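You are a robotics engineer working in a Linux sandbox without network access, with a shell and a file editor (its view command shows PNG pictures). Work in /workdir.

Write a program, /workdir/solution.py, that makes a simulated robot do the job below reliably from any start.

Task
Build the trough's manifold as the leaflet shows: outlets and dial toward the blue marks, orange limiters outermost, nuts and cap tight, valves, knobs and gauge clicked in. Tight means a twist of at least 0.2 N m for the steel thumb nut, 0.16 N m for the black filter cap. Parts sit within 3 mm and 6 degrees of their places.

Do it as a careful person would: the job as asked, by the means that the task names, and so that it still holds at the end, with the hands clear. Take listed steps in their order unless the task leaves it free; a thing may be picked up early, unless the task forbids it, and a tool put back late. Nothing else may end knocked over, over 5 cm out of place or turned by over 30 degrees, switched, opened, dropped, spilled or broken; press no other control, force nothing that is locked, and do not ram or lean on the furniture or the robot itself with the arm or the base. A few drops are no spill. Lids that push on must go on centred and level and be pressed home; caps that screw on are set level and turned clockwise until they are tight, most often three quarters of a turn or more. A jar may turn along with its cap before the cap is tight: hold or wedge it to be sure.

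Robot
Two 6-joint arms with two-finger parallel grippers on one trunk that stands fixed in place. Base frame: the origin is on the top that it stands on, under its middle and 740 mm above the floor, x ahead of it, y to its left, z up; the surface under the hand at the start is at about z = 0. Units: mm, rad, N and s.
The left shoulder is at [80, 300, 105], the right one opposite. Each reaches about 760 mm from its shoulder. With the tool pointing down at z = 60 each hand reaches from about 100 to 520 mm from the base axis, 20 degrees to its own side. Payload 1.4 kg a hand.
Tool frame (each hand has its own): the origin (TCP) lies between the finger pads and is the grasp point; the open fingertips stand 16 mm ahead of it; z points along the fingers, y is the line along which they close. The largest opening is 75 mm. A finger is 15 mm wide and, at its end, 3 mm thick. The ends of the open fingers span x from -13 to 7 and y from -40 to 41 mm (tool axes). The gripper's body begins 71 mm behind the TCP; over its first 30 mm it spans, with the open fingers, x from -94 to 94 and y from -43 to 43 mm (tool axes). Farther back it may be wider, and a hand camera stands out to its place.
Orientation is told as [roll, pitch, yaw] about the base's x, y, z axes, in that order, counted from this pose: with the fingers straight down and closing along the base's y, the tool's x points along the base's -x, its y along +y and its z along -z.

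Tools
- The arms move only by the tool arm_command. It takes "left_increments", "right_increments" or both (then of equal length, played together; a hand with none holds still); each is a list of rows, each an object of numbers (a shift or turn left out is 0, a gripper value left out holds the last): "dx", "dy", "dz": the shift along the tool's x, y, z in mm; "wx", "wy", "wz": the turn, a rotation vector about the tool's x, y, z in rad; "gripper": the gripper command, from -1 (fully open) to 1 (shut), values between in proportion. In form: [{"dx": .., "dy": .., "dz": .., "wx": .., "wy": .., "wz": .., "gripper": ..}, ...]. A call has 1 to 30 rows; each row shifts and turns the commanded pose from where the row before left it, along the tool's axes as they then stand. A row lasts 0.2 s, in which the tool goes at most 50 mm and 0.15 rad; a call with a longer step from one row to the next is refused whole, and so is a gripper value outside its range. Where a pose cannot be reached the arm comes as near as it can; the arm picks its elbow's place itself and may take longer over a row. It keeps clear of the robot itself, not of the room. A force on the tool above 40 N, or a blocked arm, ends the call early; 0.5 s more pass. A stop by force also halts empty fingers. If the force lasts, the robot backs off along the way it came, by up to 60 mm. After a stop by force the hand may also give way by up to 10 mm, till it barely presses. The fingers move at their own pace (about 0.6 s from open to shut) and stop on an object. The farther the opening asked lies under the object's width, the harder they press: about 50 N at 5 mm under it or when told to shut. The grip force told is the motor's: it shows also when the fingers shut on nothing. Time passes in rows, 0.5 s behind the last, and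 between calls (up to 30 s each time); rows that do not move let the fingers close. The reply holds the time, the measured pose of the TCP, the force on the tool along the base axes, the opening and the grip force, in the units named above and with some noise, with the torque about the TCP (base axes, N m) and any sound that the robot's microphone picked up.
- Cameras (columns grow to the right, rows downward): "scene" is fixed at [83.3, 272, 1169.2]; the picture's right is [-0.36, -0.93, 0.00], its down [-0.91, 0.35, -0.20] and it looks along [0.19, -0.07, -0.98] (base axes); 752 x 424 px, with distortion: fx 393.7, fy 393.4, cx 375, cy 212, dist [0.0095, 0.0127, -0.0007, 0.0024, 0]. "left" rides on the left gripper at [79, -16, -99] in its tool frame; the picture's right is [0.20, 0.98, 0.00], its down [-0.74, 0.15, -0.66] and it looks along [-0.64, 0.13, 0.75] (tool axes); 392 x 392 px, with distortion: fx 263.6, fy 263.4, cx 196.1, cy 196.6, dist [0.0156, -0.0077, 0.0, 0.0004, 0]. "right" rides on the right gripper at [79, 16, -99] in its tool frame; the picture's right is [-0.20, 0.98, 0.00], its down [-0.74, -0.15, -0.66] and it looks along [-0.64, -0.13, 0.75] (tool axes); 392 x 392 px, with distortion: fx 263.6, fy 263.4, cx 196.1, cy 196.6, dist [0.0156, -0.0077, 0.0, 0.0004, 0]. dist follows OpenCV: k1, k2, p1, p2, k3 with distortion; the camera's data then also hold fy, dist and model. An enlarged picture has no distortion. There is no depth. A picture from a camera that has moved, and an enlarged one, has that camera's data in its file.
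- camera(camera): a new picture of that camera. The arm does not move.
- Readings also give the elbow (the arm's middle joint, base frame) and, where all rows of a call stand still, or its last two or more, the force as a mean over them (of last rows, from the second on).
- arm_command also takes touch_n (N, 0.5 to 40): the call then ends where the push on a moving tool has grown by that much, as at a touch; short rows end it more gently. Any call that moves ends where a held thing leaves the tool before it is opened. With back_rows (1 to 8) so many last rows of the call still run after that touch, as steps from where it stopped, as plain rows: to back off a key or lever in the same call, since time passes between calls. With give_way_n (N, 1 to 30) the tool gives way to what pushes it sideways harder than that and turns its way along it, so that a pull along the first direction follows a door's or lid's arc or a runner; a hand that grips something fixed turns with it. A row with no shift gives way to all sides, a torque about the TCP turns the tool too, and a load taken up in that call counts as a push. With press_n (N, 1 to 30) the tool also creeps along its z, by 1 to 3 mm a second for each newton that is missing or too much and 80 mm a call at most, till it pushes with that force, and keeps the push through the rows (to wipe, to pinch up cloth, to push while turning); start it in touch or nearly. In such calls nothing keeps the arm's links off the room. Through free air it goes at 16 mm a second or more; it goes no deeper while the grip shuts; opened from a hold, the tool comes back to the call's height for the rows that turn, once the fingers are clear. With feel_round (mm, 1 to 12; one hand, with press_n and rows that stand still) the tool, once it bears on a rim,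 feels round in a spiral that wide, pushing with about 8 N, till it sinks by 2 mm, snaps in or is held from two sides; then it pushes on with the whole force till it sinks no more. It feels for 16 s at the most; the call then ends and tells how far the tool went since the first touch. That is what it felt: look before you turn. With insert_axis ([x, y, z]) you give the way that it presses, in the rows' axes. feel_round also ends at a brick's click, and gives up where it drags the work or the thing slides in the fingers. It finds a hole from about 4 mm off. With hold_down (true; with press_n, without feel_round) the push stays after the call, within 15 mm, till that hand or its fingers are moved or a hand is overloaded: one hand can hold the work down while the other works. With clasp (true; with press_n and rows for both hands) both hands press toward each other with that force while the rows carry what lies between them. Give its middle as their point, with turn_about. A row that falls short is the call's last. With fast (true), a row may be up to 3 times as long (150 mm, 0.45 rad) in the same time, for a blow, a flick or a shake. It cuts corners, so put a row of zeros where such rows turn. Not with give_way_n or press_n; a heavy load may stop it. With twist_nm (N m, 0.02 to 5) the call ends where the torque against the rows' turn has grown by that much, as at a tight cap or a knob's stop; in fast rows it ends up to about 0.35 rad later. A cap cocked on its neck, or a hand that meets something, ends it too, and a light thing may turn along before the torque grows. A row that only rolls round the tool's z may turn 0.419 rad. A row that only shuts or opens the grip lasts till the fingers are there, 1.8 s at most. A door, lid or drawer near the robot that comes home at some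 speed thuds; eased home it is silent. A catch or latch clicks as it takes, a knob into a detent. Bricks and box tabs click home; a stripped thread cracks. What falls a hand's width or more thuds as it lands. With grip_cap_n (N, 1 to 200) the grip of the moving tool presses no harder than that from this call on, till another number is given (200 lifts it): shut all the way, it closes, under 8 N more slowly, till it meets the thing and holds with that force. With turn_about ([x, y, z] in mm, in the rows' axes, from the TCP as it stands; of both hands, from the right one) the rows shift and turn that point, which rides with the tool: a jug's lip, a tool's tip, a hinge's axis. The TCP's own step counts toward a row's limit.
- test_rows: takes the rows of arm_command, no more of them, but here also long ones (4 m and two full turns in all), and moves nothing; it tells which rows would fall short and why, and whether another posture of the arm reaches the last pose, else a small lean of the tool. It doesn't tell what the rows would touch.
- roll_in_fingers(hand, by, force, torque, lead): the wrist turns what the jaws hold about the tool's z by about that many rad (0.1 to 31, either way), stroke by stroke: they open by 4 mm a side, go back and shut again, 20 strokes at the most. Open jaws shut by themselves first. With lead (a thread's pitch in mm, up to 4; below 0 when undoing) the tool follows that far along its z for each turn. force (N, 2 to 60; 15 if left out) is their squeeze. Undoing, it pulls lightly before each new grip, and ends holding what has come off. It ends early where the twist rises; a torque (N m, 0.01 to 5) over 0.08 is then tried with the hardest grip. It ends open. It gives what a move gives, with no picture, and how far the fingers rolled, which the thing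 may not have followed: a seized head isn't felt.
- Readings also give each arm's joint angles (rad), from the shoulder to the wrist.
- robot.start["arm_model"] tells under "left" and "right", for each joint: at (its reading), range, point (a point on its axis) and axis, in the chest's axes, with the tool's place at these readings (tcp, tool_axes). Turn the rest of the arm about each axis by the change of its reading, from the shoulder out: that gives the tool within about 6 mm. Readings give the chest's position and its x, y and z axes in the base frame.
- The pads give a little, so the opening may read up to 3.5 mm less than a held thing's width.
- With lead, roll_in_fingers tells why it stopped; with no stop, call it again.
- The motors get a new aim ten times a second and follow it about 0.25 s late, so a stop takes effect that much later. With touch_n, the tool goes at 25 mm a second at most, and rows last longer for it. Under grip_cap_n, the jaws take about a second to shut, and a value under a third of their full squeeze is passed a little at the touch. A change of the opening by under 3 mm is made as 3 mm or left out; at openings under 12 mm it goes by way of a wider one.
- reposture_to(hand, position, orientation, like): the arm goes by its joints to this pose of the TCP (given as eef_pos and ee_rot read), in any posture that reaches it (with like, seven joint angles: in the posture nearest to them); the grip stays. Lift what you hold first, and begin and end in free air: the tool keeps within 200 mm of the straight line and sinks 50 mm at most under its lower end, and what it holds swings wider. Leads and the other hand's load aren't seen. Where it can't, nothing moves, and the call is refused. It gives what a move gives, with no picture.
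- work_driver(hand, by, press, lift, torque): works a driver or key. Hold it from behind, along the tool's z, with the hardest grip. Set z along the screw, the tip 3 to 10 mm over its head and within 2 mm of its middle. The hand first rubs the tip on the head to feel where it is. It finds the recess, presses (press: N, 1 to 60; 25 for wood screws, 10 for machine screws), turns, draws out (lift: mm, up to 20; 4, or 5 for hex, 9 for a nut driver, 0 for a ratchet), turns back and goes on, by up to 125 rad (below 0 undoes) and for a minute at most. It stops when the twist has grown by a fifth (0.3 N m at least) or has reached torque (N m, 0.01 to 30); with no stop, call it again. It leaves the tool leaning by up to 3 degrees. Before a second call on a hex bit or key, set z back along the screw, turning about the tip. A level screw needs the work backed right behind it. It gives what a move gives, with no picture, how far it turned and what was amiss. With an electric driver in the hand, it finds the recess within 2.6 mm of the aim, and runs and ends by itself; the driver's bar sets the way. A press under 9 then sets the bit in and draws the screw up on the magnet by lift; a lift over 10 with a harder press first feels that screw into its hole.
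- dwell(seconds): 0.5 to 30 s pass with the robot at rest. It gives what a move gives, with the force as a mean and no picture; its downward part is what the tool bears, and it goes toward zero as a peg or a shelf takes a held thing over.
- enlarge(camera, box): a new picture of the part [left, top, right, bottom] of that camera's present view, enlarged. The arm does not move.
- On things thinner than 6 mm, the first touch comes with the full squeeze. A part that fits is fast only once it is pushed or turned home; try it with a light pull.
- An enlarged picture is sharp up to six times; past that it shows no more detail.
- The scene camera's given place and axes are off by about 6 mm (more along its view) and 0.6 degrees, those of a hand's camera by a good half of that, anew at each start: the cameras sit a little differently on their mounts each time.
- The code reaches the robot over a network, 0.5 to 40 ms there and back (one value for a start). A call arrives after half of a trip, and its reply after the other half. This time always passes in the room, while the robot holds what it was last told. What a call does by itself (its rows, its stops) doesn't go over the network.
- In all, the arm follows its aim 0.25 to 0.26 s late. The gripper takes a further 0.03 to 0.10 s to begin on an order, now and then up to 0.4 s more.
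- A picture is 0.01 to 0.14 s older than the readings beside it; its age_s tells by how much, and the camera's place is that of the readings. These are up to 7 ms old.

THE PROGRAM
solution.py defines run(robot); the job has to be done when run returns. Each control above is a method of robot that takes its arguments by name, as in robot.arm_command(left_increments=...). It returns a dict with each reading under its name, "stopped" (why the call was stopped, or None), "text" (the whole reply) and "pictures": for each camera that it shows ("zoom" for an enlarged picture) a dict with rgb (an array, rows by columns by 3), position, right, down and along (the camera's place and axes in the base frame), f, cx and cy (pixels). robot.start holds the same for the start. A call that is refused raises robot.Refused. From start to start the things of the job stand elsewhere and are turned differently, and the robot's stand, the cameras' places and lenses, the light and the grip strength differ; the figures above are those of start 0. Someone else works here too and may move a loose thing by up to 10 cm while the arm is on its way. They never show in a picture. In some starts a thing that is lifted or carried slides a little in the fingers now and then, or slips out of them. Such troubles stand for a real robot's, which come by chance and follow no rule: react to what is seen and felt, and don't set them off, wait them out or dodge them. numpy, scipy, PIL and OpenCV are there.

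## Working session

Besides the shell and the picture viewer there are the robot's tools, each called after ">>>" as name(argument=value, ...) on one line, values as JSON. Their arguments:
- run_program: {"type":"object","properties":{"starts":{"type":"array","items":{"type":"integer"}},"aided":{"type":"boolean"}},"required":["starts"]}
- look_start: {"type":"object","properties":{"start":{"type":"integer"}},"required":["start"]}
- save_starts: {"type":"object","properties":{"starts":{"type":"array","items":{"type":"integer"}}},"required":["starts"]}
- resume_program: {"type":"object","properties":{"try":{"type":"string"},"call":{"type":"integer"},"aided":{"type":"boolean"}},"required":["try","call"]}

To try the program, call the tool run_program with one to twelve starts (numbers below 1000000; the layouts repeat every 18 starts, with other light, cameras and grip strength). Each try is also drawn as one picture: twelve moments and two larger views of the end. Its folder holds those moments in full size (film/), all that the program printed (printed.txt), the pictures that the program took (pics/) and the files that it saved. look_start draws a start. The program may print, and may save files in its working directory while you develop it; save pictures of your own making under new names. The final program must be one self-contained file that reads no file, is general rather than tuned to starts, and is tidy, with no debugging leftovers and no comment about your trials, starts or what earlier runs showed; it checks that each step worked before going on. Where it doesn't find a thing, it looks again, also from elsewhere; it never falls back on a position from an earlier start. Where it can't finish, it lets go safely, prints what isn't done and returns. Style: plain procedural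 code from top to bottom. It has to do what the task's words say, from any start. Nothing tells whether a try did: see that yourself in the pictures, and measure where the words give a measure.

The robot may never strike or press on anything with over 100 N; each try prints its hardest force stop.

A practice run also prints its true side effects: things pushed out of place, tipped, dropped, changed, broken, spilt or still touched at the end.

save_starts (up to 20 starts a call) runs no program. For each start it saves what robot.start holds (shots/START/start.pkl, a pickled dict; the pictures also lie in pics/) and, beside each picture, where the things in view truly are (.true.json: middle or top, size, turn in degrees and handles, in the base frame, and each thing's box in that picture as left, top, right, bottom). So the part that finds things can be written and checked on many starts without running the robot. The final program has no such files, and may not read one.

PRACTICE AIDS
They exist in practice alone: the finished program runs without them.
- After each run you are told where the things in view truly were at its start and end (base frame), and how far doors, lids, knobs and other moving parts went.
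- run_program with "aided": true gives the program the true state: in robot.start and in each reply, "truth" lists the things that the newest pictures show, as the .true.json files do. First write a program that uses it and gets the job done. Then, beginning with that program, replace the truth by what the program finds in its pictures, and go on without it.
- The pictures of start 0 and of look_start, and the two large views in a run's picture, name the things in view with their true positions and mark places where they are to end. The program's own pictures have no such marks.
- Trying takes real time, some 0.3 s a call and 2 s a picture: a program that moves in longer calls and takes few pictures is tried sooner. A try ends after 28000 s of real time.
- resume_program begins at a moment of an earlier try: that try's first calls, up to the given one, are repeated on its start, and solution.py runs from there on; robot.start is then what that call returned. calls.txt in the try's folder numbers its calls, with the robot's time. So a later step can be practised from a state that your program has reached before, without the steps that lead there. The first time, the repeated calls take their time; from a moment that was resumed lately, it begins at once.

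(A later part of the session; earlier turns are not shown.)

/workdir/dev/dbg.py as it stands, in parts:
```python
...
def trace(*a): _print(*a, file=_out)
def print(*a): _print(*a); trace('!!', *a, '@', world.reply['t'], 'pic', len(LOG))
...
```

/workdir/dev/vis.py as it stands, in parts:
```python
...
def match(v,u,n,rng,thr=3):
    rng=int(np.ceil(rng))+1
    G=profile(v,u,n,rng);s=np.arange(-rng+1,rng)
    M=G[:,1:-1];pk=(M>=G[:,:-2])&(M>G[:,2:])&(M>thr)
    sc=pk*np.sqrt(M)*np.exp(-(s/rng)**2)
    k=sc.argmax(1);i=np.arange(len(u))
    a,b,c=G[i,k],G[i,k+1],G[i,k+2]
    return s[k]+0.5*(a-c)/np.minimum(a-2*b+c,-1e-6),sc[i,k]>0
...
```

>>> run_program(starts=[0,7])

```text
start 0: the program ran to its end; ended at 1172 s after 815 calls; force stops 0; side effects: none; picture: runs/030_start0/film.png
truly, at the start (base frame, mm): brass manifold pipe middle [487.0, 276.0, 27.0], turned -89.0 degrees; mesh filter middle [218.0, 644.0, 20.0], turned 132.0 degrees; orange flow limiter middle [511.0, 34.0, 9.0], turned 4.0 degrees; green flow limiter middle [199.0, 125.0, 9.0], turned 92.0 degrees; green flow limiter middle [152.0, -199.0, 9.0], turned -82.0 degrees; orange flow limiter middle [233.0, -52.0, 9.0], turned 38.0 degrees; steel thumb nut middle [320.0, 562.0, 11.0], turned 80.0 degrees; steel thumb nut middle [222.0, 587.0, 11.0], turned 164.0 degrees; black filter cap middle [311.0, 714.0, 14.0], turned 152.0 degrees; white valve head middle [409.0, 210.0, 12.0], turned -177.0 degrees; blue valve knob middle [250.0, -158.0, 8.0], turned -70.0 degrees; white valve head middle [162.0, -280.0, 12.0], turned -141.0 degrees; blue valve knob middle [596.0, -27.0, 8.0], turned -4.0 degrees; white valve head middle [211.0, 183.0, 12.0], turned -10.0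 degrees; blue valve knob middle [563.0, -135.0, 8.0], turned -134.0 degrees; white valve head middle [285.0, -9.0, 12.0], turned 51.0 degrees
truly, at the end (base frame, mm): brass manifold pipe middle [330.0, 260.0, 39.0], turned -90.0 degrees; orange flow limiter middle [471.0, 117.0, 9.0], turned 4.0 degrees; green flow limiter middle [331.0, 230.0, 47.0], turned 93.0 degrees; green flow limiter middle [331.0, 184.0, 47.0], turned -44.0 degrees; orange flow limiter middle [331.0, 276.0, 47.0], turned 37.0 degrees; steel thumb nut middle [332.0, 435.0, 33.0], turned 84.0 degrees; steel thumb nut middle [331.0, 85.0, 33.0], turned 143.0 degrees; black filter cap middle [331.0, 378.0, 70.0], turned -158.0 degrees; white valve head middle [409.0, 210.0, 12.0], turned -177.0 degrees; blue valve knob middle [250.0, -158.0, 8.0], turned -70.0 degrees; white valve head middle [162.0, -280.0, 12.0], turned -141.0 degrees; blue valve knob middle [596.0, -27.0, 8.0], turned -4.0 degrees; white valve head middle [211.0, 183.0, 12.0], turned -10.0 degrees; blue valve knob middle [563.0, -135.0, 8.0], turned -134.0 degrees; white valve head middle [285.0, -9.0, 12.0], turned 51.0 degrees; blue valve knob middle [339.0, -164.0, 8.0], turned 13.0 degrees
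Setback: the fingers missed the nut
Setback: the limiter is not where it had been
_move(part, goals) for part in parts), True
                  ~~~~~~~^^^^^^^^^^^^^^^^^^^^^^^^^^^^^^^^^^^^^^^^^^^^
  File "solution.py", line 1435, in best_of
    return max(filter(None, moves), key=lambda move: move.merit, default=None)
  File "solution.py", line 1654, in <genexpr>
    move, final = best_of(direct_move(part, goals) for part in parts), True
                          ~~~~~~~~~~~^^^^^^^^^^^^^
  File "solution.py", line 1439, in direct_move
    grips = grips_for(part.kind, is_lying(part))
  File "solution.py", line 1361, in grips_for
    grips = [grip(CROSSING[kind] * Z, lean, 5.5, width, 0) for lean in np.arange(35, 130, 5)]
                  ~~~~~~~~^^^^^^
KeyError: 'limiter'

start 7: the program ran to its end; ended at 1914 s after 1450 calls; force stops 0; side effects: none; picture: runs/030_start7/film.png
truly, at the start (base frame, mm): brass manifold pipe middle [435.0, 29.0, 27.0], turned -88.0 degrees; mesh filter middle [543.0, 263.0, 20.0], turned 164.0 degrees; orange flow limiter middle [59.0, -168.0, 9.0], turned -17.0 degrees; green flow limiter middle [290.0, -355.0, 9.0], turned -67.0 degrees; green flow limiter middle [121.0, -70.0, 9.0], turned -21.0 degrees; steel thumb nut middle [423.0, 389.0, 11.0], turned -159.0 degrees; steel thumb nut middle [364.0, 124.0, 11.0], turned 18.0 degrees; black filter cap middle [240.0, 440.0, 14.0], turned 142.0 degrees; white valve head middle [491.0, -397.0, 12.0], turned -8.0 degrees; blue valve knob middle [583.0, -253.0, 8.0], turned -168.0 degrees; white valve head middle [424.0, -199.0, 12.0], turned -14.0 degrees; blue valve knob middle [427.0, -380.0, 8.0], turned 130.0 degrees; white valve head middle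 [476.0, -269.0, 12.0], turned 71.0 degrees; blue valve knob middle [219.0, -397.0, 8.0], turned -111.0 degrees; white valve head middle [131.0, -197.0, 12.0], turned -39.0 degrees; blue valve knob middle [183.0, -7.0, 8.0], turned 17.0 degrees
truly, at the end (base frame, mm): brass manifold pipe middle [284.0, 11.0, 39.0], turned -90.0 degrees; orange flow limiter middle [284.0, -111.0, 47.0], turned -59.0 degrees; green flow limiter middle [285.0, -19.0, 47.0], turned -72.0 degrees; green flow limiter middle [285.0, -66.0, 47.0], turned 33.0 degrees; orange flow limiter middle [285.0, 27.0, 47.0], turned 77.0 degrees; steel thumb nut middle [285.0, -165.0, 33.0], turned 141.0 degrees; steel thumb nut middle [285.0, 185.0, 33.0], turned 52.0 degrees; black filter cap middle [285.0, 129.0, 70.0], turned 141.0 degrees; white valve head middle [285.0, 27.0, 76.0], turned 157.0 degrees; blue valve knob middle [285.0, -111.0, 92.0], turned -139.0 degrees; white valve head middle [285.0, -65.0, 76.0], turned 164.0 degrees; blue valve knob middle [285.0, -19.0, 92.0], turned 69.0 degrees; white valve head middle [285.0, -19.0, 76.0], turned -160.0 degrees; blue valve knob middle [285.0, -65.0, 92.0], turned -143.0 degrees; white valve head middle [285.0, -111.0, 76.0], turned -60.0 degrees; blue valve knob middle [285.0, 27.0, 92.0], turned -125.0 degrees
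Setback: the nut is not tight
Setback: the board is not where it had been
Setback: the fingers missed the limiter
Setback: the limiter is not where it had been
Setback: the fingers missed the valve
Setback: no free way for the left arm
Setback: the valve is not where it had been
BUILT
```

```bash
cd /workdir; grep -v "settled\|^part " runs/030_start7/trace.txt | cut -c1-110 | awk '/twist/{printf "%s ", $0; next}{print}' | sed 's/   twist //g' | cut -c1-1500 | sed -n 1,135p
```

```text
missing pipe brass
#172#6#87#28#98#5board [281.6   7.6  12. ] [999.9 -12.2   0. ] 0.8127305487386204
#172#87#172#87#28#76#5#172#87#28#76#5#172#87#28#76#5#172#87#172#87#28#76#5#172#87#28#76#5#172#87#28#76#5pipe [
=== CHECKPOINT 00pipe t 181.2 cpu 77
pipe left 2.3 final [432.7  25.3  -0. ] 0 0 181.2
#183  see pipe [ 0.6 -3.  -1.8] 0.71 0.67 55
  down [ 0.2 -0.4  0.5]
  gripped pipe 24.0 51.3
#184  held [ 1.6 -0.8  0.2] [-0.  5. -1.] 0.77 62 24.0
#185  held [ 0.1  0.  -0.3] [ 3. -2. -2.] 0.76 63 24.0
#186  site [2.9 2.1 3.1] [ 2.  1. -7.] 0.66 37
#187  held [ 0.  -0.1  0.1] [ 2. -0. -1.] 0.77 65 24.0
#188  site [-0.6 -2.1 -0.7] [ 2. -0. -0.] 0.9 56
  entry [ 3.7 10.3]
  depth [20.5 24.7]
#189  site [-0.5 -1.4 -2.7] [-2.  1. -0.] 0.83 41
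#190  lug [-2.3  1.3  3.1] 0.72 41
#191  site [-0.9 -0.8 -2. ] [1. 3. 2.] 0.88 40
#192  lug [-0.7  0.9  0.7] 0.75 62
=== CHECKPOINT 01nut t 228.2 cpu 79
nut left 3.0 final [375.9 124.9   7.2] 22 55 228.2
#193  see nut [-0.5  1.4 -1.5] 0.73 0.66 117
  down [ 0.6 -2.7  1.1]
  gripped nut 23.2 44.0
#194#194  held [ 1.  -2.6 -1.1] [10.  3. 14.] 0.67 83 23.2
#195#195  held [ 0.8 -0.1 -0.9] [-1.  6. -1.] 0.68 87 23.2
#196  site [-0.5 -2.1  3.7] [-0. -6. -3.] 0.77 37
#197#197  held [ 0.1 -0.1  0.4] [ 2. 11.  3.] 0.66 84 23.2
#198  site [-0.4  2.1 -1. ] [-1.  3.  3.] 0.84 53
  entry [1.9]
#199#199  held [-0.1  0.1 -0.2] [-2. -7. -3.] 0.67 83 23.2
#200  site [ 0.5 -0.3  0.6] [ 2. -0. -1.] 0.83 48
#201#201  held [ 0.1  0.1 -0.2] [-1.  0. -2.] 0.66 84 23.2
#202  site [-0.5 -0.1 -0.6] [-2.  1. -1.] 0.83 50
  entry [5.8]
  depth [13.3]
#203  site [-1.3  0.2  0.9] [-3.  2. -9.] 0.85 51
#204  see nut [-0.2 -1.2  0.9] 0.66 0.98 109
  stands [ 0.2 -0.8  3. ] 14.5 1.4 1.0
screw nut left 41
#205  site [-0.6 -1.6 -0. ] [-12.   7.  -6.] 0.78 87
#206  see nut [-0.2  0.6 -3.4] 0.77 0.91 134
  stands [ 0.1  0.6 -4. ] 10.5 0.5 0.3
  down [-0.5  0.3 -0.1]
  gripped nut 23.6 43.9
[ 0.  11.2] [6.  1.5] [-0.2  0.1  0. ] [2.  7.5] [6.  1.5] [0.3 0.5 0.1] [-4.   6.5] [6.  1.5] [0.6 0.8 0.3] [2.  3.6] [6.  1.5] [1.  1.1 0.4] [-1.   3.1] [6.  1.5] [1.5 2.  0.3]   gripped nut 23.8 42.4
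[ 4.  -0.4] [6.  7.8] [ 0.9  0.6 -0.3] [2.  3.2] [6.  7.8] [ 0.4 -0.  -0.3] [-6.  -3.5] [6.  7.8] [0.8 0.  0.1] [0.  0.4] [6.  7.8] [0.3 0.3 0. ] [1.  4.7] [6.  7.8] [ 0.6  1.4 -0.6]   gripped nut 23.8 43.4
[ 7.  11.1] [3.  0.5] [ 0.7  0.6 -1.1] [7.  4.7] [3.  0.5] [ 1.   0.2 -1. ] [5. 5.] [3.  0.5] [ 0.8 -0.1 -0.7] [ 3.  -0.2] [3.  0.5] [ 0.5  0.3 -0.5] [6.  8.1] [3.  0.5] [ 0.4  1.3 -1. ]   gripped nut 23.8 42.7
[-1.  10.7] [4. 1.] [ 0.9  0.5 -1.2] [1. 8.] [4. 1.] [ 0.9  0.1 -1. ] [2.  3.6] [4. 1.] [ 0.8  0.1 -0.7] [5.  9.2] [4. 1.] [ 0.1 -0.2 -0.7] [ 5.  11.9] [4. 1.] [ 0.6  1.2 -0.9]   gripped nut 23.2 42.7
[-4.  -0.6] [6.  7.3] [ 0.8  0.1 -1.4] [5.  1.4] [6.  7.3] [ 1.2  0.1 -1.4] [ 3.  -3.8] [6.  7.3] [ 1.  -0.2 -0.9] [ 2.  -1.7] [6.  7.3] [ 0.5  0.1 -1.1] [5. 0.] [6.  7.3] [ 0.6  1.2 -1. ]   gripped nut 23.6 42.7
[ 5. -3.] [ 5.  11.7] [ 0.6 -0.1 -1.6] [ 3.  -3.5] [ 5.  11.7] [ 0.6 -0.  -1.5] [-1.  -5.4] [ 5.  11.7] [ 0.9  0.5 -1.2] [ 4.  -5.1] [ 5.  11.7] [ 0.9  0.4 -1.2] [-1.   6.5] [ 5.  11.7] [ 1.   1.2 -1.5]   gripped nut 23.8 42.0
[ 8.  -1.1] [ 3.  11.2] [ 0.4  0.3 -2.1] [ 6.  -4.5] [ 3.  11.2] [ 0.6 -0.1 -1.9] [ 2.  -6.8] [ 3.  11.2] [ 0.6  0.3 -1.8] [ 9.  -5.8] [ 3.  11.2] [ 0.6  0.3 -1.8] [1.  5.2] [ 3.  11.2] [ 1.   1.  -1.9]   gripped nut 23.8 43.3
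[2.  3.2] [3.  8.6] [ 0.6  0.3 -2.6] [4.  3.4] [3.  8.6] [ 0.9  0.1 -2.4] [ 5.  -2.7] [3.  8.6] [ 0.9 -0.  -2. ] [7.  2.6] [3.  8.6] [ 0.  -0.2 -2.1] [4.  5.1] [3.  8.6] [ 0.3  0.9 -2.2]   gripped nut 23.6 42.8
[4.  6.5] [6.  2.7] [ 0.6  0.1 -2.5] [-4.   5.8] [6.  2.7] [ 0.8 -0.1 -2.3] [0.  6.3] [6.  2.7] [ 0.9  0.1 -2.1] [1.  6.6] [6.  2.7] [ 0.6  0.1 -2.1] [1.  2.6] [6.  2.7] [ 0.9  1.3 -2.3]   gripped nut 23.6 42.1
[1. 6.] [6.  8.5] [ 0.4  0.2 -3.7] [ 3.  -0.5] [6.  8.5] [ 0.6  0.  -3.7] [ 0. -5.] [6.  8.5] [ 0.6  0.2 -3.4] [ 1. -0.] [6.  8.5] [ 0.1  0.2 -3.2] [ 9.  15.8] [6.  8.5] [ 0.8  1.4 -3.3]   gripped nut 23.7 44.3
[41. 47.] [ 5.  11.6] [ 1.   0.5 -3.8] [13.  18.9] [ 5.  11.6] [-0.2  0.1 -4. ] [41.  44.8] [ 5.  11.6] [ 0.6 -0.6 -4.3] #207  site [-1.2  0.9  1.6] [ 1.  0. -9.] 0.76 66
#208  see nut [ 0.1 -1.5  0. ] 0.75 0.81 127
  stands [-0.5 -0.9  2.1] 6.4 0.7 0.5
!! Setback: the nut is not tight @ 511.9 pic 209
screw nut left 41
#209  site [-0.8 -0.5  0.4] [-12.   9.  -2.] 0.8 81
#210  see nut [-0.   0.6 -1.7] 0.76 0.91 130
  stands [ 0.1  0.6 -2. ] 4.4 0.6 0.1
  down [0.2 0.2 1. ]
  gripped nut 23.7 43.5
[33.  39.3] [ 8.  11.6] [ 1.7  0.2 -1.2] [19.  24.4] [ 8.  11.6] [ 0.4 -0.8 -1.5] [45.  45.4] [ 8.  11.6] [ 0.5 -1.5 -1.7] #211  site [-0.7 -1.2  1. ] [ -2.  -2. -14.] 0.73 65
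#212  see nut [-0.   0.5  0.2] 0.72 0.83 126
  stands [ 0.2  0.3 -0.5] 3.8 0.7 0.8
=== CHECKPOINT 02nut t 536.9 cpu 82
nut left 2.1 final [409.8 378.3   7. ] 11 65 536.9
#213  see nut [-2.9 -2.9 -1.3] 0.72 0.94 77
  down [-0.   0.3  0.3]
  gripped nut 23.8 45.4
#214  held [-0.7  0.3 -0.9] [ 1.  2. -2.] 0.8 80 23.8
#215  held [-0.1  0.   0.1] [-2. -9.  4.] 0.76 72 23.8
#216  site [-4.3 -0.4 -1.4] [-2.  4.  7.] 0.68 58
#217  held [ 0.3  0.  -0.4] [-1. -0.  1.] 0.8 77 23.8
#218  site [ 0.5  0.5 -0. ] [-4.  2.  2.] 0.59 58
  entry [4.8]
  depth [11.4]
#219  site [-3.3  1.1 -1.6] [-4.  8. -8.] 0.54 26
!! Setback: the board is not where it had been @ 568.9 pic 220
#221#223#226#225#220#222board [280.8   7.4  12. ] [999.9 -15.5   0. ] 0.8367041661763945
screw nut right 41
#228  site [0.1 0.2 2.1] [2. 1. 0.] 0.81 96
#229  see nut [ 1.3  0.5 -2.6] 0.78 0.88 137
  stands [ 0.3  0.2 -0.2] 11.3 0.6 -0.0
  down [ 0.1 -0.8 -0.5]
  gripped nut 23.6 44.5
[ 7.  12.1] [4.  0.8] [1.7 0.2 0.7] [0.  8.9] [4.  0.8] [1.2 0.7 0.4] [0.  2.5] [4.  0.8] [0.8 1.5 0.3] [3.  0.6] [4.  0.8] [1.  1.8 0.1] [0.  6.7] [4.  0.8] [ 0.5  2.9 -0.1]   gripped nut 23.7 44.5
[4.  2.8] [3.  3.8] [1.6 1.3 0. ] [3.  2.6] [3.  3.8] [1.6 0.9 0. ] [1.  0.1] [3.  3.8] [1.7 1.2 0. ] [ 2.  -0.6] [3.  3.8] [ 1.3  1.3 -0.1] [ 3.  -0.7] [3.  3.8] [ 0.3  2.4 -0.2]   gripped nut 23.8 43.2
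[1.  6.2] [6.  1.3] [ 1.7  1.1 -0.5] [3.  3.1] [6.  1.3] [ 1.7  1.4 -0.6] [ 1.  -1.5] [6.  1.3] [ 1.3  1.3 -0.4] [-2.   0.9] [6.  1.3] [ 1.3  1.3 -0.5] [ 3.  -1.1] [6.  1.3] [ 0.4  2.1 -0.4]   gripped nut 23.7 42.6
[3.  8.6] [ 4.  -3.3] [ 1.5  1.5 -0.5] [ 3.  11.1] [ 4.  -3.3] [ 1.9  1.4 -0.6] [3.  8.8] [ 4.  -3.3] [ 1.6  1.3 -0.1] [3.  7.4] [ 4.  -3.3] [ 1.9  1.4 -0.3] [0.  5.7] [ 4.  -3.3] [ 0.6  1.9 -0.2]   gripped nut 23.2 41.7
[-2.   4.6] [7.  3.6] [ 1.5  1.5 -0.3] [6. 2.] [7.  3.6] [ 1.9  1.6 -0.3] [-2.  -1.5] [7.  3.6] [ 2.   1.5 -0.1] [-2.  -1.7] [7.  3.6] [ 1.9  1.1 -0.3] [ 2.  -1.8] [7.  3.6] [ 0.4  2.  -0.3]   gripped nut 23.6 43.0
[-2.   7.2] [4.  1.7] [1.9 1.1 0.5] [3. 4.] [4.  1.7] [1.7 1.2 0.6] [ 4.  -0.5] [4.  1.7] [1.3 1.4 0.6] [ 0.  -6.5] [4.  1.7] [1.2 1.8 0.7] [ 1.  -3.2] [4.  1.7] [0.7 2.9 0.8]   gripped nut 23.8 44.5
[ 6.  13.4] [ 4.  -1.6] [1.8 1.9 0.5] [2.  1.7] [ 4.  -1.6] [2.  1.5 0.3] [4.  3.5] [ 4.  -1.6] [1.9 1.5 0.5] [2. 4.] [ 4.  -1.6] [1.8 1.1 0.1] [-3.   4.9] [ 4.  -1.6] [0.5 2.  0.5]   gripped nut 23.8 43.3
[2. 4.] [3.  2.1] [1.4 2.5 0.6] [5.  7.7] [3.  2.1] [2.6 1.9 0.4] [0.  5.2] [3.  2.1] [2.6 1.6 0.7] [5.  1.1] [3.  2.1] [2.  0.9 0.7] [  7.  -10.2] [3.  2.1] [1.  1.6 0.5]   gripped nut 23.2 42.5
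[6.  2.6] [1.  6.9] [1.6 1.8 0.7] [ 7.  -2.8] [1.  6.9] [2.4 2.  0.6] [ 3.  -4.9] [1.  6.9] [2.  1.4 0.9] [ 5. -6.] [1.  6.9] [1.8 1.4 0.9] [  2.  -12.9] [1.  6.9] [0.7 2.5 1.1]   gripped nut 23.6 43.3
[2.  4.3] [2. 1.] [2.2 2.5 1.3] [3.  7.7] [2. 1.] [2.7 2.3 1.3] [2.  0.3] [2. 1.] [2.9 1.6 1.4] [ 2. -3.] [2. 1.] [2.3 1.3 1.3] [8.  4.4] [2. 1.] [1.  2.  1.5]   gripped nut 23.7 44.2
[36.  62.8] [ 6.  -8.6] [2.1 3.8 1. ] [18. 38.] [ 6.  -8.6] [2.8 2.2 0.7] [39.  56.2] [ 6.  -8.6] [1.9 1.6 0.7] #230  site [-1.7  2.3  2.5] [-5.  5.  9.] 0.86 92
#231  see nut [ 1.5 -0.7 -1.9] 0.78 0.89 119
  stands [ 0.3 -0.5  0.9] 5.7 0.4 -0.4
=== CHECKPOINT 03filter t 855.9 cpu 89
filter left 2.1 final [541.9 254.2   0. ] 0 0 855.9
#232  see filter [-0.2 -2.9 -4.2] 0.84 0.76 97
  down [-0.3 -0.7  0.5]
  gripped filter 18.1 16.7
#233  held [-2.6  0.5  0.1] [-27.  -6.  -0.] 0.9 92 18.1
#234  held [-0.4 -0.   1. ] [ 5.  6. -0.] 0.89 92 18.1
#235  site [ 0.1 -0.7  1.7] [-5.  4. -2.] 0.69 134
#236  held [ 0.1 -0.1 -0.2] [1. 0. 0.] 0.88 92 18.1
#237  site [-0.7 -0.  -0.2] [ 3. -2. -1.] 0.73 116
  entry [8.3]
  depth [18.4]
#238  site [-1.2 -0.9  1.5] [ 1.  6. -3.] 0.69 108
#239  see filter [-0.6  0.2  0.5] 0.78 0.78 78
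  stands [-0.2  0.3 -0.6] 25.4 0.5 0.3
=== CHECKPOINT 04cap t 894.7 cpu 90
cap left 3.0 final [241.7 434.6   0. ] 0 0 894.7
#240  see cap [-1.3  0.1  1. ] 0.92 0.93 157
  down [ 1.2 -1.6  1.3]
  gripped cap 36.0 21.4
#241  held [-0.4 -1.6 -0.3] [-2. 12. -0.] 0.89 120 36.0
#242  held [-0.  0. -0.] [-0. -1.  0.] 0.89 120 36.0
#243  site [-1.  -0.5  1.5] [-1. -1. -5.] 0.68 121
#244  held [ 0.1 -0.  -0. ] [ 0.  2. -0.] 0.9 120 36.0
#245  site [ 0.4 -0.1 -0.3] [ 0.  5. -1.] 0.8 83
  entry [1.8]
#246  held [-0.3 -0.1 -0.1] [  2. -16.   0.] 0.89 119 36.0
#247  site [-0.5  0.3  0.9] [ 0. -2.  2.] 0.76 98
#248  held [0.  0.1 0. ] [-2.  0. -0.] 0.92 122 36.0
#249  site [ 0.1 -0.8 -0.9] [ 1.  3. -3.] 0.77 79
  entry [1.9]
#250  held [-0.4 -0.  -0. ] [  0. -18.   0.] 0.88 117 36.0
#251  site [-0.7  0.1  0.6] [-1. -2.  1.] 0.79 94
```

View /workdir/runs/030_start7/film.png

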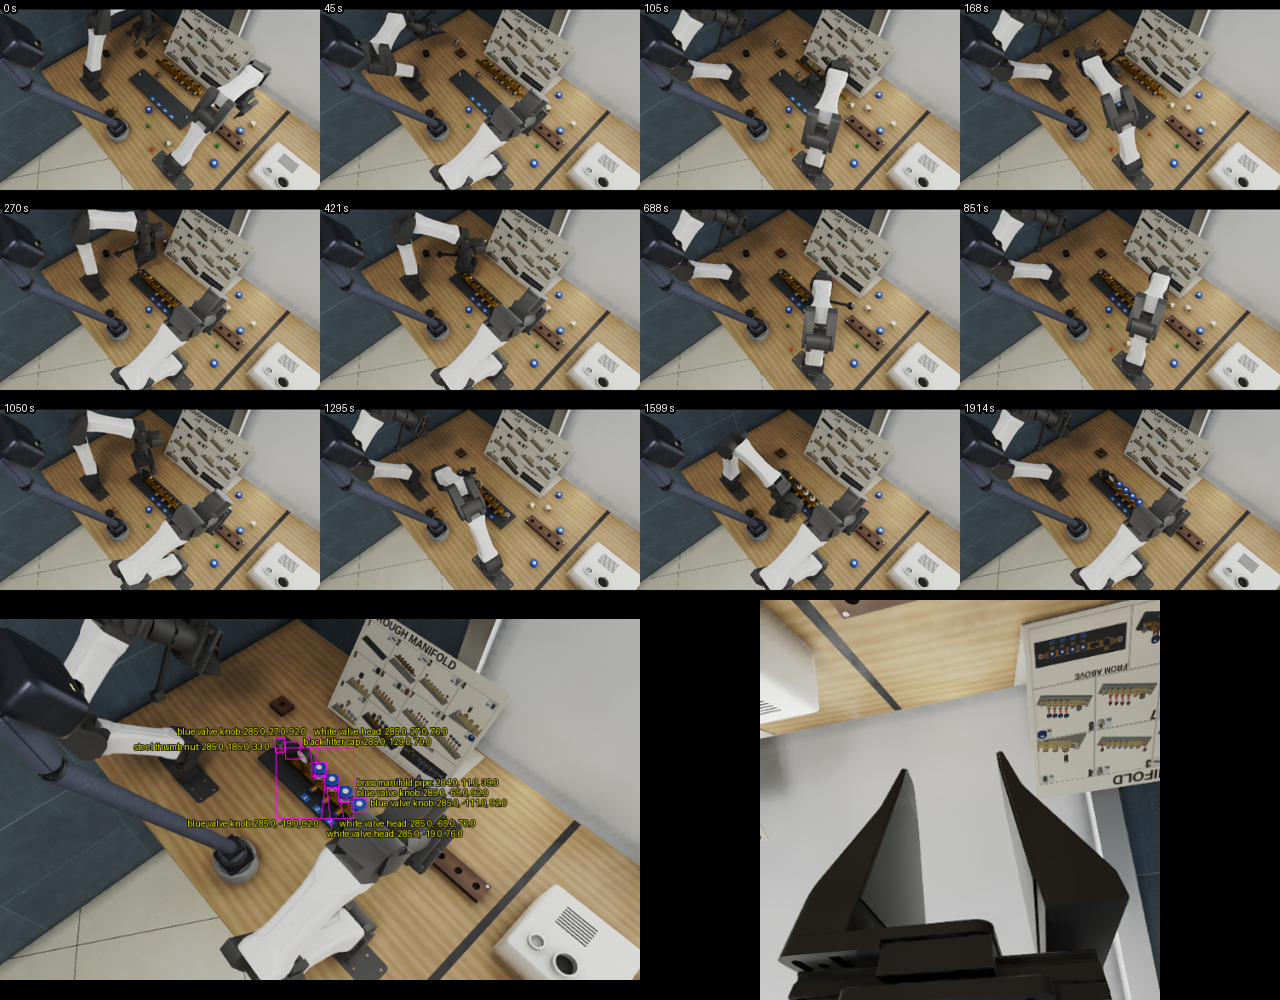

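```bash
cd /workdir; cat > dev/tr.py <<'E'
"""compact trace: tr.py run [from-step [to-step]]"""
import sys,re
L=open(f'/workdir/runs/{sys.argv[1]}/trace.txt').read().split('\n')
a=int(sys.argv[2]) if len(sys.argv)>2 else 0;b=int(sys.argv[3]) if len(sys.argv)>3 else (a if len(sys.argv)>2 else 99)
step=-1;out=[]
for l in L:
    m=re.match(r'=== CHECKPOINT (\d+)(\w+) t (\S+)',l)
    if m: step=int(m[1])
    if not a<=step<=b: continue
    if m: out.append(f'\n== {m[1]}{m[2]} {m[3]}');continue
    idx=re.findall(r'#(\d+)',l);l=re.sub(r'#\d+','',l).strip();l=re.sub(r'\[ +','[',re.sub(r' +',' ',l)).replace(' ]',']')
    n=[float(x) for x in re.findall(r'-?\d+\.?\d*',l)];i='#'+idx[-1] if idx else ''
    w=l.split(' ')[0]
    if w=='settled': out.append('~')
    elif w=='twist': out.append('' if min(n[:2])<12 else f'T{n[0]:.0f}/{n[1]:.0f}')
    elif w=='held': out.append('h' if max(map(abs,n[:3]))<1.2 and n[6]>.6 else f'{i}h{n[:3]}{max(map(abs,n[3:6])):.0f},{n[6]}'.replace(' ',''))
    elif w=='site': out.append('s' if max(map(abs,n[:3]))<1.5 and n[6]>.6 and n[7]>45 else f'{i}s{n[:3]}{n[6]},{n[7]:.0f}'.replace(' ',''))
    elif w=='gripped': out.append(f'g{n[0]}')
    elif l: out.append(i+l+';')
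print(' '.join(o for o in out if o))
E
python dev/tr.py 030_start7 4 18; python dev/tr.py 030_start0 0 8; head -5 runs/030_start7/calls.txt
```

```text
== 04cap 894.7 cap left 3.0 final [241.7 434.6 0.] 0 0 894.7; #240see cap [-1.3 0.1 1.] 0.92 0.93 157; ~ down [1.2 -1.6 1.3]; g36.0 #241h[-0.4,-1.6,-0.3]12,0.89 h #243s[-1.0,-0.5,1.5]0.68,121 ~ h s ~ entry [1.8]; h s ~ h s ~ ~ entry [1.9]; h s ~ h s ~ entry [5.2]; #254s[-0.8,-0.4,1.5]0.75,76 #255see cap [0.5 0.7 -0.8] 0.92 1.0 159; stands [0. 0.6 0.4] 49.1 0.6 0.1; screw cap left 41; s #257see cap [0.3 0.7 -0.7] 0.89 0.99 156; stands [0.3 0.7 -0.7] 48.4 0.4 0.3; ~ down [0.4 0.1 0.6]; g35.7 g36.0 g36.3 g36.1 g36.0 T22/27 g35.7 T32/35 T14/15 T27/29 s #259see cap [0.2 0.8 0.3] 0.87 0.99 151; stands [0.5 0.5 -0.6] 43.4 0.7 0.1; 
== 05limiter 1084.3 limiter right 3.0 final [230.9 -232.8 0.] 0 0 1084.3; #260see limiter [0.7 -0.9 -0.1] 0.91 0.62 135; ~ ~ ~ down [-0.9 0.5 0.1]; g14.2 h h #263s[4.3,2.6,0.4]0.8,218 ~ h s ~ entry [4.]; #266s[4.6,1.8,0.4]0.87,217 #267see limiter [-1.4 0.3 -1.5] 0.75 0.19 76; stands [-0.7 -0.3 0.7] 26.7 0.8 -0.5; #268s[3.9,3.0,2.0]0.82,176 #269see limiter [-0.7 0.1 -0.5] 0.89 0.4 102; stands [-0.7 0.1 -0.6] 25.4 1.9 -0.3; 
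== 06limiter 1128.7 limiter right 3.0 final [280.3 -354.9 0.] 0 0 1128.7; #270see limiter [0. -2.1 -0.6] 0.92 0.85 138; ~ down [0.7 0.8 -0.1]; g14.4 h h #273s[-0.3,2.3,0.7]0.83,252 ~ h s entry [4.4]; #276s[0.2,1.5,1.0]0.81,235 #277see limiter [1. -0.2 -1.8] 0.74 0.31 67; stands [0.3 -0. 0.] 26.0 0.5 -0.3; 
== 07limiter 1158.8 limiter right 3.0 final [114.1 -71.1 0.] 0 0 1158.8; #278see limiter [2.4 2.9 1.2] 0.91 0.83 139; ~ down [-0.3 -0.5 0.1]; g0.1 !! Setback: the fingers missed the limiter @ 1169.5 pic 279; limiter right 3.0 final [116.5 -68.2 1.2] 0 0 1171.8; #279see limiter [-2. 1.5 0.3] 0.05 0.0 8; !! Setback: the limiter is not where it had been @ 1174.2 pic 280; #285found limiter [47.4 -62.9 0.] 0; limiter left 2.3 final [47.4 -62.9 0.] 10 10 1183.8; #286see limiter [1.7 -0.6 2.7] 0.93 0.81 147; ~ ~ down [-0.9 0.1 0.6]; g14.2 #287h[-0.9,0.0,-1.3]5,0.93 h #289s[1.5,-1.3,0.7]0.84,203 ~ h #291s[-1.5,-0.2,0.6]0.83,153 ~ ~ entry [3.7]; #292s[0.4,-1.7,1.4]0.85,217 #293see limiter [0.2 -0. -1.5] 0.75 0.5 87; stands [0.2 -0.1 -1.4] 24.6 0.8 0.3; 
== 08limiter 1227.2 limiter right 2.3 final [51.8 -168.1 0.] 0 0 1227.2; #294see limiter [2.8 3.7 2.4] 0.93 0.75 143; ~ down [-0.2 -0.5 -0.2]; g14.4 #295h[-0.4,-1.2,1.7]15,0.86 h #297s[-0.3,1.4,1.9]0.76,200 ~ h s ~ entry [4.4]; #300s[-1.0,1.7,2.5]0.74,204 #301see limiter [1.2 -0.1 -3.4] 0.78 0.24 66; stands [0.4 0.1 -1.2] 24.8 0.4 -0.2; #302s[0.1,1.9,1.1]0.79,159 #303see limiter [-0.7 0.4 -1.6] 0.88 0.66 109; stands [-0.7 0.4 -1.3] 24.7 0.3 0.2; 
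== 09valve 1264.0 valve right 3.0 final [498. -402.2 11.8] 39 50 1264.0; #304see valve [-3.7 -2.2 -4.8] 0.82 0.68 152; ~ ~ down [0.7 0.6 0.9]; g22.3 h h #307s[0.7,4.3,1.9]0.82,158 ~ h s ~ entry [5.3]; #310s[1.2,3.3,1.6]0.81,107 #311see valve [-0.3 0.1 1.6] 0.86 0.76 191; stands [-0.2 0.1 1.1] 47.1 0.7 -0.2; #312s[2.6,-0.6,0.8]0.76,157 #313see valve [0. 0. 0.2] 0.82 0.76 169; stands [0. -0. 0.1] 47.2 1.1 0.4; ~ down [-0.3 -0.1 -0.5]; g22.3 heard: snap; pressed 20 True 0.4; #314s[2.7,0.1,1.4]0.79,139 #315see valve [0.1 0.2 -1.2] 0.85 0.76 175; stands [-0. 0.1 -1.5] 45.6 1.1 0.2; 
== 10valve 1329.2 valve right 3.0 final [472.4 -255.6 11.7] 29 60 1329.2; #316see valve [1.7 -0.8 -0.3] 0.7 0.97 105; ~ down [0.1 0.5 0.2]; g22.3 h h #319s[-2.0,-0.5,-2.9]0.74,135 ~ h s ~ entry [5.9]; #322s[-1.4,-1.1,-2.6]0.73,101 #323see valve [1.5 -0.2 0.] 0.7 0.65 93; stands [0.2 -0.4 0.6] 46.6 0.7 0.3; #324s[1.2,3.1,0.9]0.73,182 #325see valve [-0. -0.3 -0.] 0.84 0.79 170; stands [-0.1 -0.1 0.3] 46.9 0.7 0.1; ~ down [0.4 -0.3 0.5]; g22.3 heard: snap; pressed 20 True 0.5; #326s[0.8,3.4,1.6]0.74,173 #327see valve [-0. -0.1 -1.8] 0.84 0.79 174; stands [-0. -0. -1.7] 45.2 0.8 -0.0; 
== 11valve 1388.6 valve right 2.7 final [434.6 -208.6 11.7] 24 65 1388.6; #328see valve [-2.4 0.2 -2.7] 0.78 0.81 126; ~ down [2. -0.1 1.4]; g22.3 h h #331s[-0.3,4.2,1.7]0.86,98 ~ h s entry [3.2]; #334s[0.7,3.5,1.1]0.69,73 #335see valve [-0.3 0.2 1.5] 0.89 0.81 194; stands [-0.1 0.2 0.9] 46.9 0.4 0.2; #336s[0.8,2.4,0.6]0.72,195 #337see valve [0.2 -0.2 -0.3] 0.84 0.81 169; stands [0. -0.1 0.3] 47.2 0.7 0.1; ~ down [-0.5 -1. 0.5]; g22.3 heard: snap; pressed 20 True 0.5; #338s[0.3,2.4,1.4]0.71,199 #339see valve [-0. -0.1 -1.8] 0.85 0.77 177; stands [-0.1 -0.1 -1.7] 45.5 0.7 -0.1; 
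== 12valve 1442.2 valve right 2.2 final [138.4 -209.7 11.8] 19 70 1442.2; #340see valve [0.5 3.6 2.5] 0.77 0.81 122; ~ ~ ~ ~ down [-1.5 5.5 -12.1]; g0.0 !! Setback: the fingers missed the valve @ 1458.1 pic 341; valve left 2.5 final [138.9 -206.1 14.3] 27 65 1460.8; #341see valve [5.1 3.6 -0.5] 0.75 0.75 122; ~ down [0.7 0.5 -1.2]; g22.3 h !! Setback: no free way for the left arm @ 1477.9 pic 343; h ~ valve right 2.6 final [143.7 -203.5 13.8] 20 70 1490.1; #344see valve [0. 0. 0.] 0.0 0.0 0; !! Setback: the valve is not where it had been @ 1498.0 pic 345; #357found valve [146.6 -205.1 12.] 90; valve right 2.6 final [146.6 -205.1 12.] 15 75 1519.3; #358see valve [0.8 3. 4.1] 0.72 0.92 110; ~ ~ ~ down [-0.8 -0.8 0.7]; g22.3 h h #361s[2.3,-2.2,-2.7]0.54,125 ~ h #363s[-0.3,0.2,-0.6]0.54,106 ~ entry [5.6]; #364s[1.7,-2.4,-4.0]0.53,36 #365see valve [1. 2.4 0.4] 0.69 0.79 74; stands [0.6 0. 0.9] 46.9 0.5 0.0; #366s[-0.0,4.4,3.2]0.68,128 #367see valve [0.2 -0.5 -2.2] 0.83 0.85 168; stands [0.1 -0.1 -1.4] 45.5 0.7 -0.3; ~ down [-0.3 0.2 1.1]; g22.3 heard: snap; pressed 25 True 0.5; #368s[0.4,3.8,3.1]0.75,142 #369see valve [0.1 -0.4 -1.7] 0.84 0.83 171; stands [0. -0.1 -1.] 44.5 0.7 -0.0; 
== 13knob 1584.5 knob left 2.8 final [177.9 -7.9 0.] 0 0 1584.5; #370see knob [1.9 -0.5 2.7] 0.94 0.94 200; ~ down [0.3 0. -0.1]; g33.8 h h #373s[1.6,-1.0,1.5]0.77,120 ~ h s ~ entry [2.1]; h s ~ h s entry [2.5]; h s ~ h s entry [2.7]; h s ~ h s ~ entry [1.4]; h s ~ h s ~ entry [4.7]; depth [7.9]; #392s[1.0,-1.5,1.5]0.75,106 #393see knob [0.3 0.5 -0.4] 0.92 1.0 203; stands [0.1 0.1 0.7] 73.7 0.6 0.2; #394s[0.7,-2.2,1.7]0.8,111 #395see knob [0.3 0.6 -1.1] 0.92 1.0 203; stands [0.1 0.1 0.] 73.7 0.5 0.4; ~ down [0. -0.1 -0.4]; g33.8 heard: snap; pressed 14 True 0.4; #396s[0.6,-1.9,1.6]0.78,111 #397see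 knob [0.3 0.3 -2.3] 0.91 1.0 203; stands [0.2 0. -1.6] 72.1 0.5 0.3; 
== 14knob 1678.4 knob right 3.0 final [416.3 -382.2 0.] 0 0 1678.4; #398see knob [-0.7 -2.6 -1.9] 0.89 0.88 191; ~ down [-0.3 1.7 0.4]; g33.6 #399h[-0.2,1.4,0.1]13,0.93 h #401s[0.9,4.2,1.5]0.79,178 ~ h s entry [7.]; depth [8.1]; #404s[0.6,4.5,0.8]0.77,173 #405see knob [-0.1 -0.3 0.1] 0.86 0.91 192; stands [-0.2 -0.1 0.5] 73.5 1.0 -0.3; #406s[2.2,3.8,1.3]0.79,175 #407see knob [-0. -0.5 -0.7] 0.85 0.91 189; stands [-0.2 -0.2 0.1] 73.6 0.8 0.1; ~ down [0.8 -0.1 0.3]; g33.6 heard: snap; pressed 14 True 0.5; #408s[1.2,3.9,1.1]0.82,185 #409see knob [-0. -0.4 -1.9] 0.87 0.95 194; stands [-0.1 -0.1 -1.4] 72.2 0.9 -0.1; 
== 15knob 1726.0 knob right 2.7 final [208.5 -395.8 0.] 0 0 1726.0; #410see knob [-0.4 -0.9 1.9] 0.92 0.92 199; ~ down [1.5 0.6 1.1]; g33.6 h h #413s[0.9,4.1,1.2]0.75,160 ~ h s ~ entry [3.8]; depth [3.8]; #416s[0.9,4.2,1.2]0.73,164 #417see knob [-0.2 -0.7 -0.3] 0.86 0.92 190; stands [-0.4 -0.2 0.7] 73.7 1.0 -0.2; #418s[2.1,3.4,1.7]0.73,162 #419see knob [-0.3 -0.7 -1.] 0.87 0.92 192; stands [-0.4 -0.2 0.1] 73.8 0.8 0.1; ~ down [0.2 0.7 0.7]; g33.4 heard: snap; pressed 14 True 0.4; #420s[1.4,4.1,1.5]0.74,163 #421see knob [0.1 -0.4 -2.3] 0.86 0.92 190; stands [-0. -0.1 -1.7] 72.1 1.0 -0.1; 
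== 16knob 1775.0 knob right 1.6 final [570.7 -258. 0.] 30 30 1775.0; #422see knob [3.6 -1.4 -4.5] 0.94 1.0 183; ~ down [-1.1 -1.1 2.2]; g33.8 #423h[-0.2,-1.2,-0.6]12,0.94 h #425s[0.6,3.0,1.7]0.75,134 ~ h s ~ ~ entry [5.2]; depth [9.8]; #428s[1.9,2.2,2.4]0.73,90 #429see knob [-0.4 -0.3 -0.9] 0.92 1.0 188; stands [-0.3 -0.2 0.1] 73.1 0.7 0.1; #430s[0.6,4.7,2.0]0.78,105 #431see knob [-0.1 -0.7 -1.2] 0.9 0.95 199; stands [-0.2 -0.2 -0.1] 73.0 0.7 -0.2; ~ down [0.2 0.5 0.9]; g33.6 heard: snap; pressed 14 True 0.3; #432s[0.9,4.5,2.1]0.78,107 #433see knob [0.1 -0.5 -2.2] 0.9 0.92 191; stands [0.1 -0.1 -1.4] 71.6 0.7 -0.1; 
== 17gauge 1832.6 gauge left 2.1 final [64.5 109. 11.6] 36 55 1832.6; #434see gauge [3.4 -2.8 6.4] 0.86 0.96 159; ~ down [1.2 -0.4 1.5]; g38.7 h h #437s[1.7,3.2,-2.1]0.52,133 ~ h #439s[-0.3,-1.1,0.1]0.57,112 ~ entry [7.6]; #440s[0.8,0.2,-2.0]0.46,43 #441see gauge [-0.2 1.1 0.1] 0.77 0.86 116; stands [-0.5 0.2 -0.5] 45.5 0.6 -110.3; #442s[1.5,-0.4,-1.0]0.83,181 #443see gauge [-0.2 0.1 0.1] 0.76 0.56 127; stands [-0.2 0.1 0.1] 45.6 1.2 -110.6; dial 0.73 0.99; #445s[1.1,-1.7,1.7]0.86,117 #446see gauge [1.1 0.8 -1.6] 0.62 0.63 80; stands [0.9 0.1 0.3] 45.9 1.2 -110.9; gauge left 1.2 40 -1.21 -1.212 -1.206; ~ down [0.7 1.2 1.2]; g38.9 heard: snap; pressed 20 True 0.4; #447s[-0.7,-0.8,2.7]0.89,139 #448see gauge [2.3 0.8 -4.] 0.68 0.56 92; stands [0.5 0.7 -0.1] 45.7 1.6 179.5; #449s[-0.7,-0.8,2.3]0.88,127 #450see gauge [1.1 -0.5 -4.] 0.66 0.58 84; stands [0.2 -0.5 -2.4] 43.4 1.7 179.4; dial 0.6 0.98; 
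== 18end 1911.4 !! BUILT @ 1911.4 pic 452;

== 00pipe 160.5 pipe left 2.6 final [482.4 272.6 -0.] 0 0 160.5; #159see pipe [0.5 -3.7 -4.2] 0.75 0.79 119; ~ down [0.9 -0.7 0.4]; g24.8 h h #162s[-1.6,-2.0,0.0]0.88,63 ~ h s ~ entry [4.6 1.9]; rocked [6.5 4.8]; depth [24.1 22.5]; #165s[0.2,0.6,-3.0]0.79,33 #166lug [-1.6 0.4 0.9] 0.73 42; #167s[-3.1,-1.8,-1.4]0.88,41 #168lug [1.3 -0.2 -1.2] 0.76 47; 
== 01nut 209.7 nut left 3.0 final [320.9 577.7 7.3] 32 45 209.7; #169see nut [2.1 -0.3 -2.6] 0.77 0.77 113; ~ ~ down [0.5 0.9 -0.3]; g23.8 h h s ~ h #174s[1.9,-0.3,0.4]0.85,69 ~ ~ entry [2.7]; h s ~ h s ~ entry [1.5]; h s ~ h s entry [2.5]; h s ~ h s entry [1.]; h s ~ h s entry [8.1]; depth [10.8]; #191s[2.0,-0.3,1.1]0.71,66 #192see nut [1. 0.6 -2.2] 0.77 1.0 134; stands [0.8 0.3 -4.2] 7.3 0.7 0.4; screw nut left 41; #193s[-0.6,-2.8,1.8]0.83,86 #194see nut [2.5 1.6 -0.8] 0.82 0.78 145; stands [0.7 0.1 4.1] 11.4 0.7 0.0; ~ down [1.7 0.3 2.8]; g23.4 g23.4 g23.8 g23.8 g23.8 g23.4 g23.4 g23.8 g23.8 g23.8 g0.0 !! Setback: the fingers missed the nut @ 521.0 pic 195; screw nut left 41; #195s[-2.2,-2.8,0.8]0.71,83 #196see nut [2. 1.2 -9.9] 0.77 0.8 117; stands [0.6 0.1 -5.7] 5.7 0.4 0.1; ~ down [-0.6 1.8 1.2]; g23.4 T30/46 T26/34 #197s[-3.1,-2.2,1.5]0.75,95 #198see nut [1.8 1.8 -4.1] 0.75 0.82 114; stands [0.6 0.3 0.2] 5.7 0.7 -0.3; 
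== 02nut 550.0 nut left 3.0 final [206.2 591.9 7.5] 33 45 550.0; #199see nut [-3.7 -0.2 1.2] 0.81 0.72 118; ~ down [0.8 1.2 1.4]; g24.1 #200h[-1.1,-0.1,-1.4]4,0.83 h #202s[-1.6,-3.2,-2.3]0.82,102 ~ h s ~ entry [6.4]; depth [13.3]; #205s[-1.5,-2.8,-2.4]0.7,74 #206see nut [-0.2 0.3 -0.5] 0.85 0.45 127; stands [-0.1 0.3 -0.6] 10.9 0.4 -0.5; screw nut left 41; #207s[-2.6,0.4,-2.2]0.88,111 #208see nut [-0.2 0. 0.2] 0.79 0.88 136; stands [-0.1 -0. -0.1] 10.7 0.8 -0.2; ~ down [-0.4 0. -0.6]; g23.8 g23.4 g23.4 g23.8 g23.8 g23.8 g23.4 g23.8 g23.8 g23.8 g23.8 T15/22 T42/44 T28/34 #209s[-5.6,1.7,-1.5]0.85,115 #210see nut [-0.1 -0.4 0.3] 0.79 0.8 128; stands [-0.3 -0.2 0.8] 5.1 1.1 0.3; 
== 03filter 830.3 filter left 3.0 final [218.9 644.5 0.] 0 0 830.3; #211see filter [-2.5 -0.6 0.2] 0.92 0.71 122; ~ ~ ~ down [2.3 0.8 -0.2]; g18.0 h h #214s[-3.9,-1.3,0.7]0.71,138 ~ h s ~ ~ entry [7.4]; depth [21.2]; #217s[-4.1,-1.6,0.6]0.64,99 #218see filter [0.8 -0.1 -2.2] 0.81 0.76 80; stands [0.2 -0.2 -0.9] 25.1 0.2 0.4; 
== 04cap 873.5 cap left 2.9 final [312.8 712.4 0.] 0 0 873.5; #219see cap [-4.5 1.1 -1.2] 0.91 0.87 156; ~ down [-1. 0.6 0.3]; g36.0 #220h[1.2,-1.7,-0.3]8,0.91 h #222s[-3.7,-1.2,1.2]0.65,118 ~ h s ~ entry [2.4]; h #226s[-1.7,0.2,1.4]0.7,94 ~ h s ~ entry [2.5]; h s ~ h #232s[1.6,-0.0,-0.8]0.82,86 ~ entry [5.5]; #233s[-4.4,-1.7,0.8]0.72,80 #234see cap [0.9 0.5 -2.4] 0.89 0.99 151; stands [0.2 0.3 -0.8] 47.9 0.6 0.6; screw cap left 41; #235s[-2.5,-1.0,0.2]0.83,89 #236see cap [0.6 0.7 -1.4] 0.9 0.94 152; stands [-0. 0.4 0.1] 48.1 0.4 0.4; ~ down [0.6 0.2 -0.]; g36.0 g35.6 g36.0 g36.4 g36.0 T18/28 g36.0 T32/37 T46/55 #237s[-3.2,-2.8,0.5]0.85,90 #238see cap [0.5 0.8 -1.6] 0.89 0.91 148; stands [-0. 0.3 -0.2] 43.8 0.5 0.7; 
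== 05limiter 1059.8 limiter left 3.0 final [225.7 -55.7 0.] 0 0 1059.8; #239see limiter [-1.5 0.2 -0.5] 0.93 0.9 142; ~ down [0.5 1.1 -0.1]; g14.8 #240h[-2.1,-0.2,0.0]7,0.89 h #242s[-4.0,-1.2,-2.1]0.91,217 ~ h s ~ entry [8.1]; #245s[-5.2,-1.1,-0.6]0.88,204 #246see limiter [1. 0.1 -1.3] 0.79 0.33 66; stands [0.3 -0.1 0.5] 26.5 0.4 0.1; 
== 06limiter 1091.6 limiter left 3.0 final [192.8 124.4 0.] 0 0 1091.6; #247see limiter [0.4 -2.6 0.1] 0.93 0.87 140; ~ down [-0.7 1.6 -0.2]; g14.4 #248h[-1.7,0.6,0.3]8,0.91 h #250s[-4.7,-1.3,-1.4]0.88,252 ~ h s entry [7.6]; #253s[-5.5,-1.6,-0.7]0.89,239 #254see limiter [1.2 0.2 -1.4] 0.8 0.38 69; stands [0.3 0. 0.7] 26.7 0.3 0.0; 
== 07limiter 1117.1 limiter left 1.5 final [142.3 -203.4 0.] 30 30 1117.1; #255see limiter [-1.5 2. 2.4] 0.92 1.0 113; ~ down [-2. 2. 0.3]; g14.4 #256h[-1.7,-0.5,-2.1]12,0.88 h #258s[-2.1,-0.7,-0.0]0.88,180 ~ h #260s[-0.1,-1.7,0.7]0.87,98 ~ entry [4.]; #261s[-2.4,-1.1,0.6]0.92,179 #262see limiter [-0.7 0.5 -2.5] 0.84 0.88 114; stands [-0.6 0.3 -1.] 25.0 1.1 0.0; 
== 08limiter 1150.2 limiter left 2.2 final [505.7 30.8 0.] 10 10 1150.2; #263see limiter [-6.9 -7.6 0.2] 0.04 0.0 6; !! Setback: the limiter is not where it had been @ 1157.9 pic 264; #267found limiter [462. 112.7 18.] 180; !! _move(part, goals) for part in parts), True; ~~~~~~~^^^^^^^^^^^^^^^^^^^^^^^^^^^^^^^^^^^^^^^^^^^^; File "solution.py", line 1435, in best_of; return max(filter(None, moves), key=lambda move: move.merit, default=None); File "solution.py", line 1654, in <genexpr>; move, final = best_of(direct_move(part, goals) for part in parts), True; ~~~~~~~~~~~^^^^^^^^^^^^^; File "solution.py", line 1439, in direct_move; grips = grips_for(part.kind, is_lying(part)); File "solution.py", line 1361, in grips_for; grips = [grip(CROSSING[kind] * Z, lean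, 5.5, width, 0) for lean in np.arange(35, 130, 5)]; ~~~~~~~~^^^^^^; KeyError: 'limiter'; @ 1168.9 pic 268;
1 1.1 s arm_command
2 3.1 s arm_command
3 3.1 s camera
4 5.0 s arm_command
5 5.0 s camera
```

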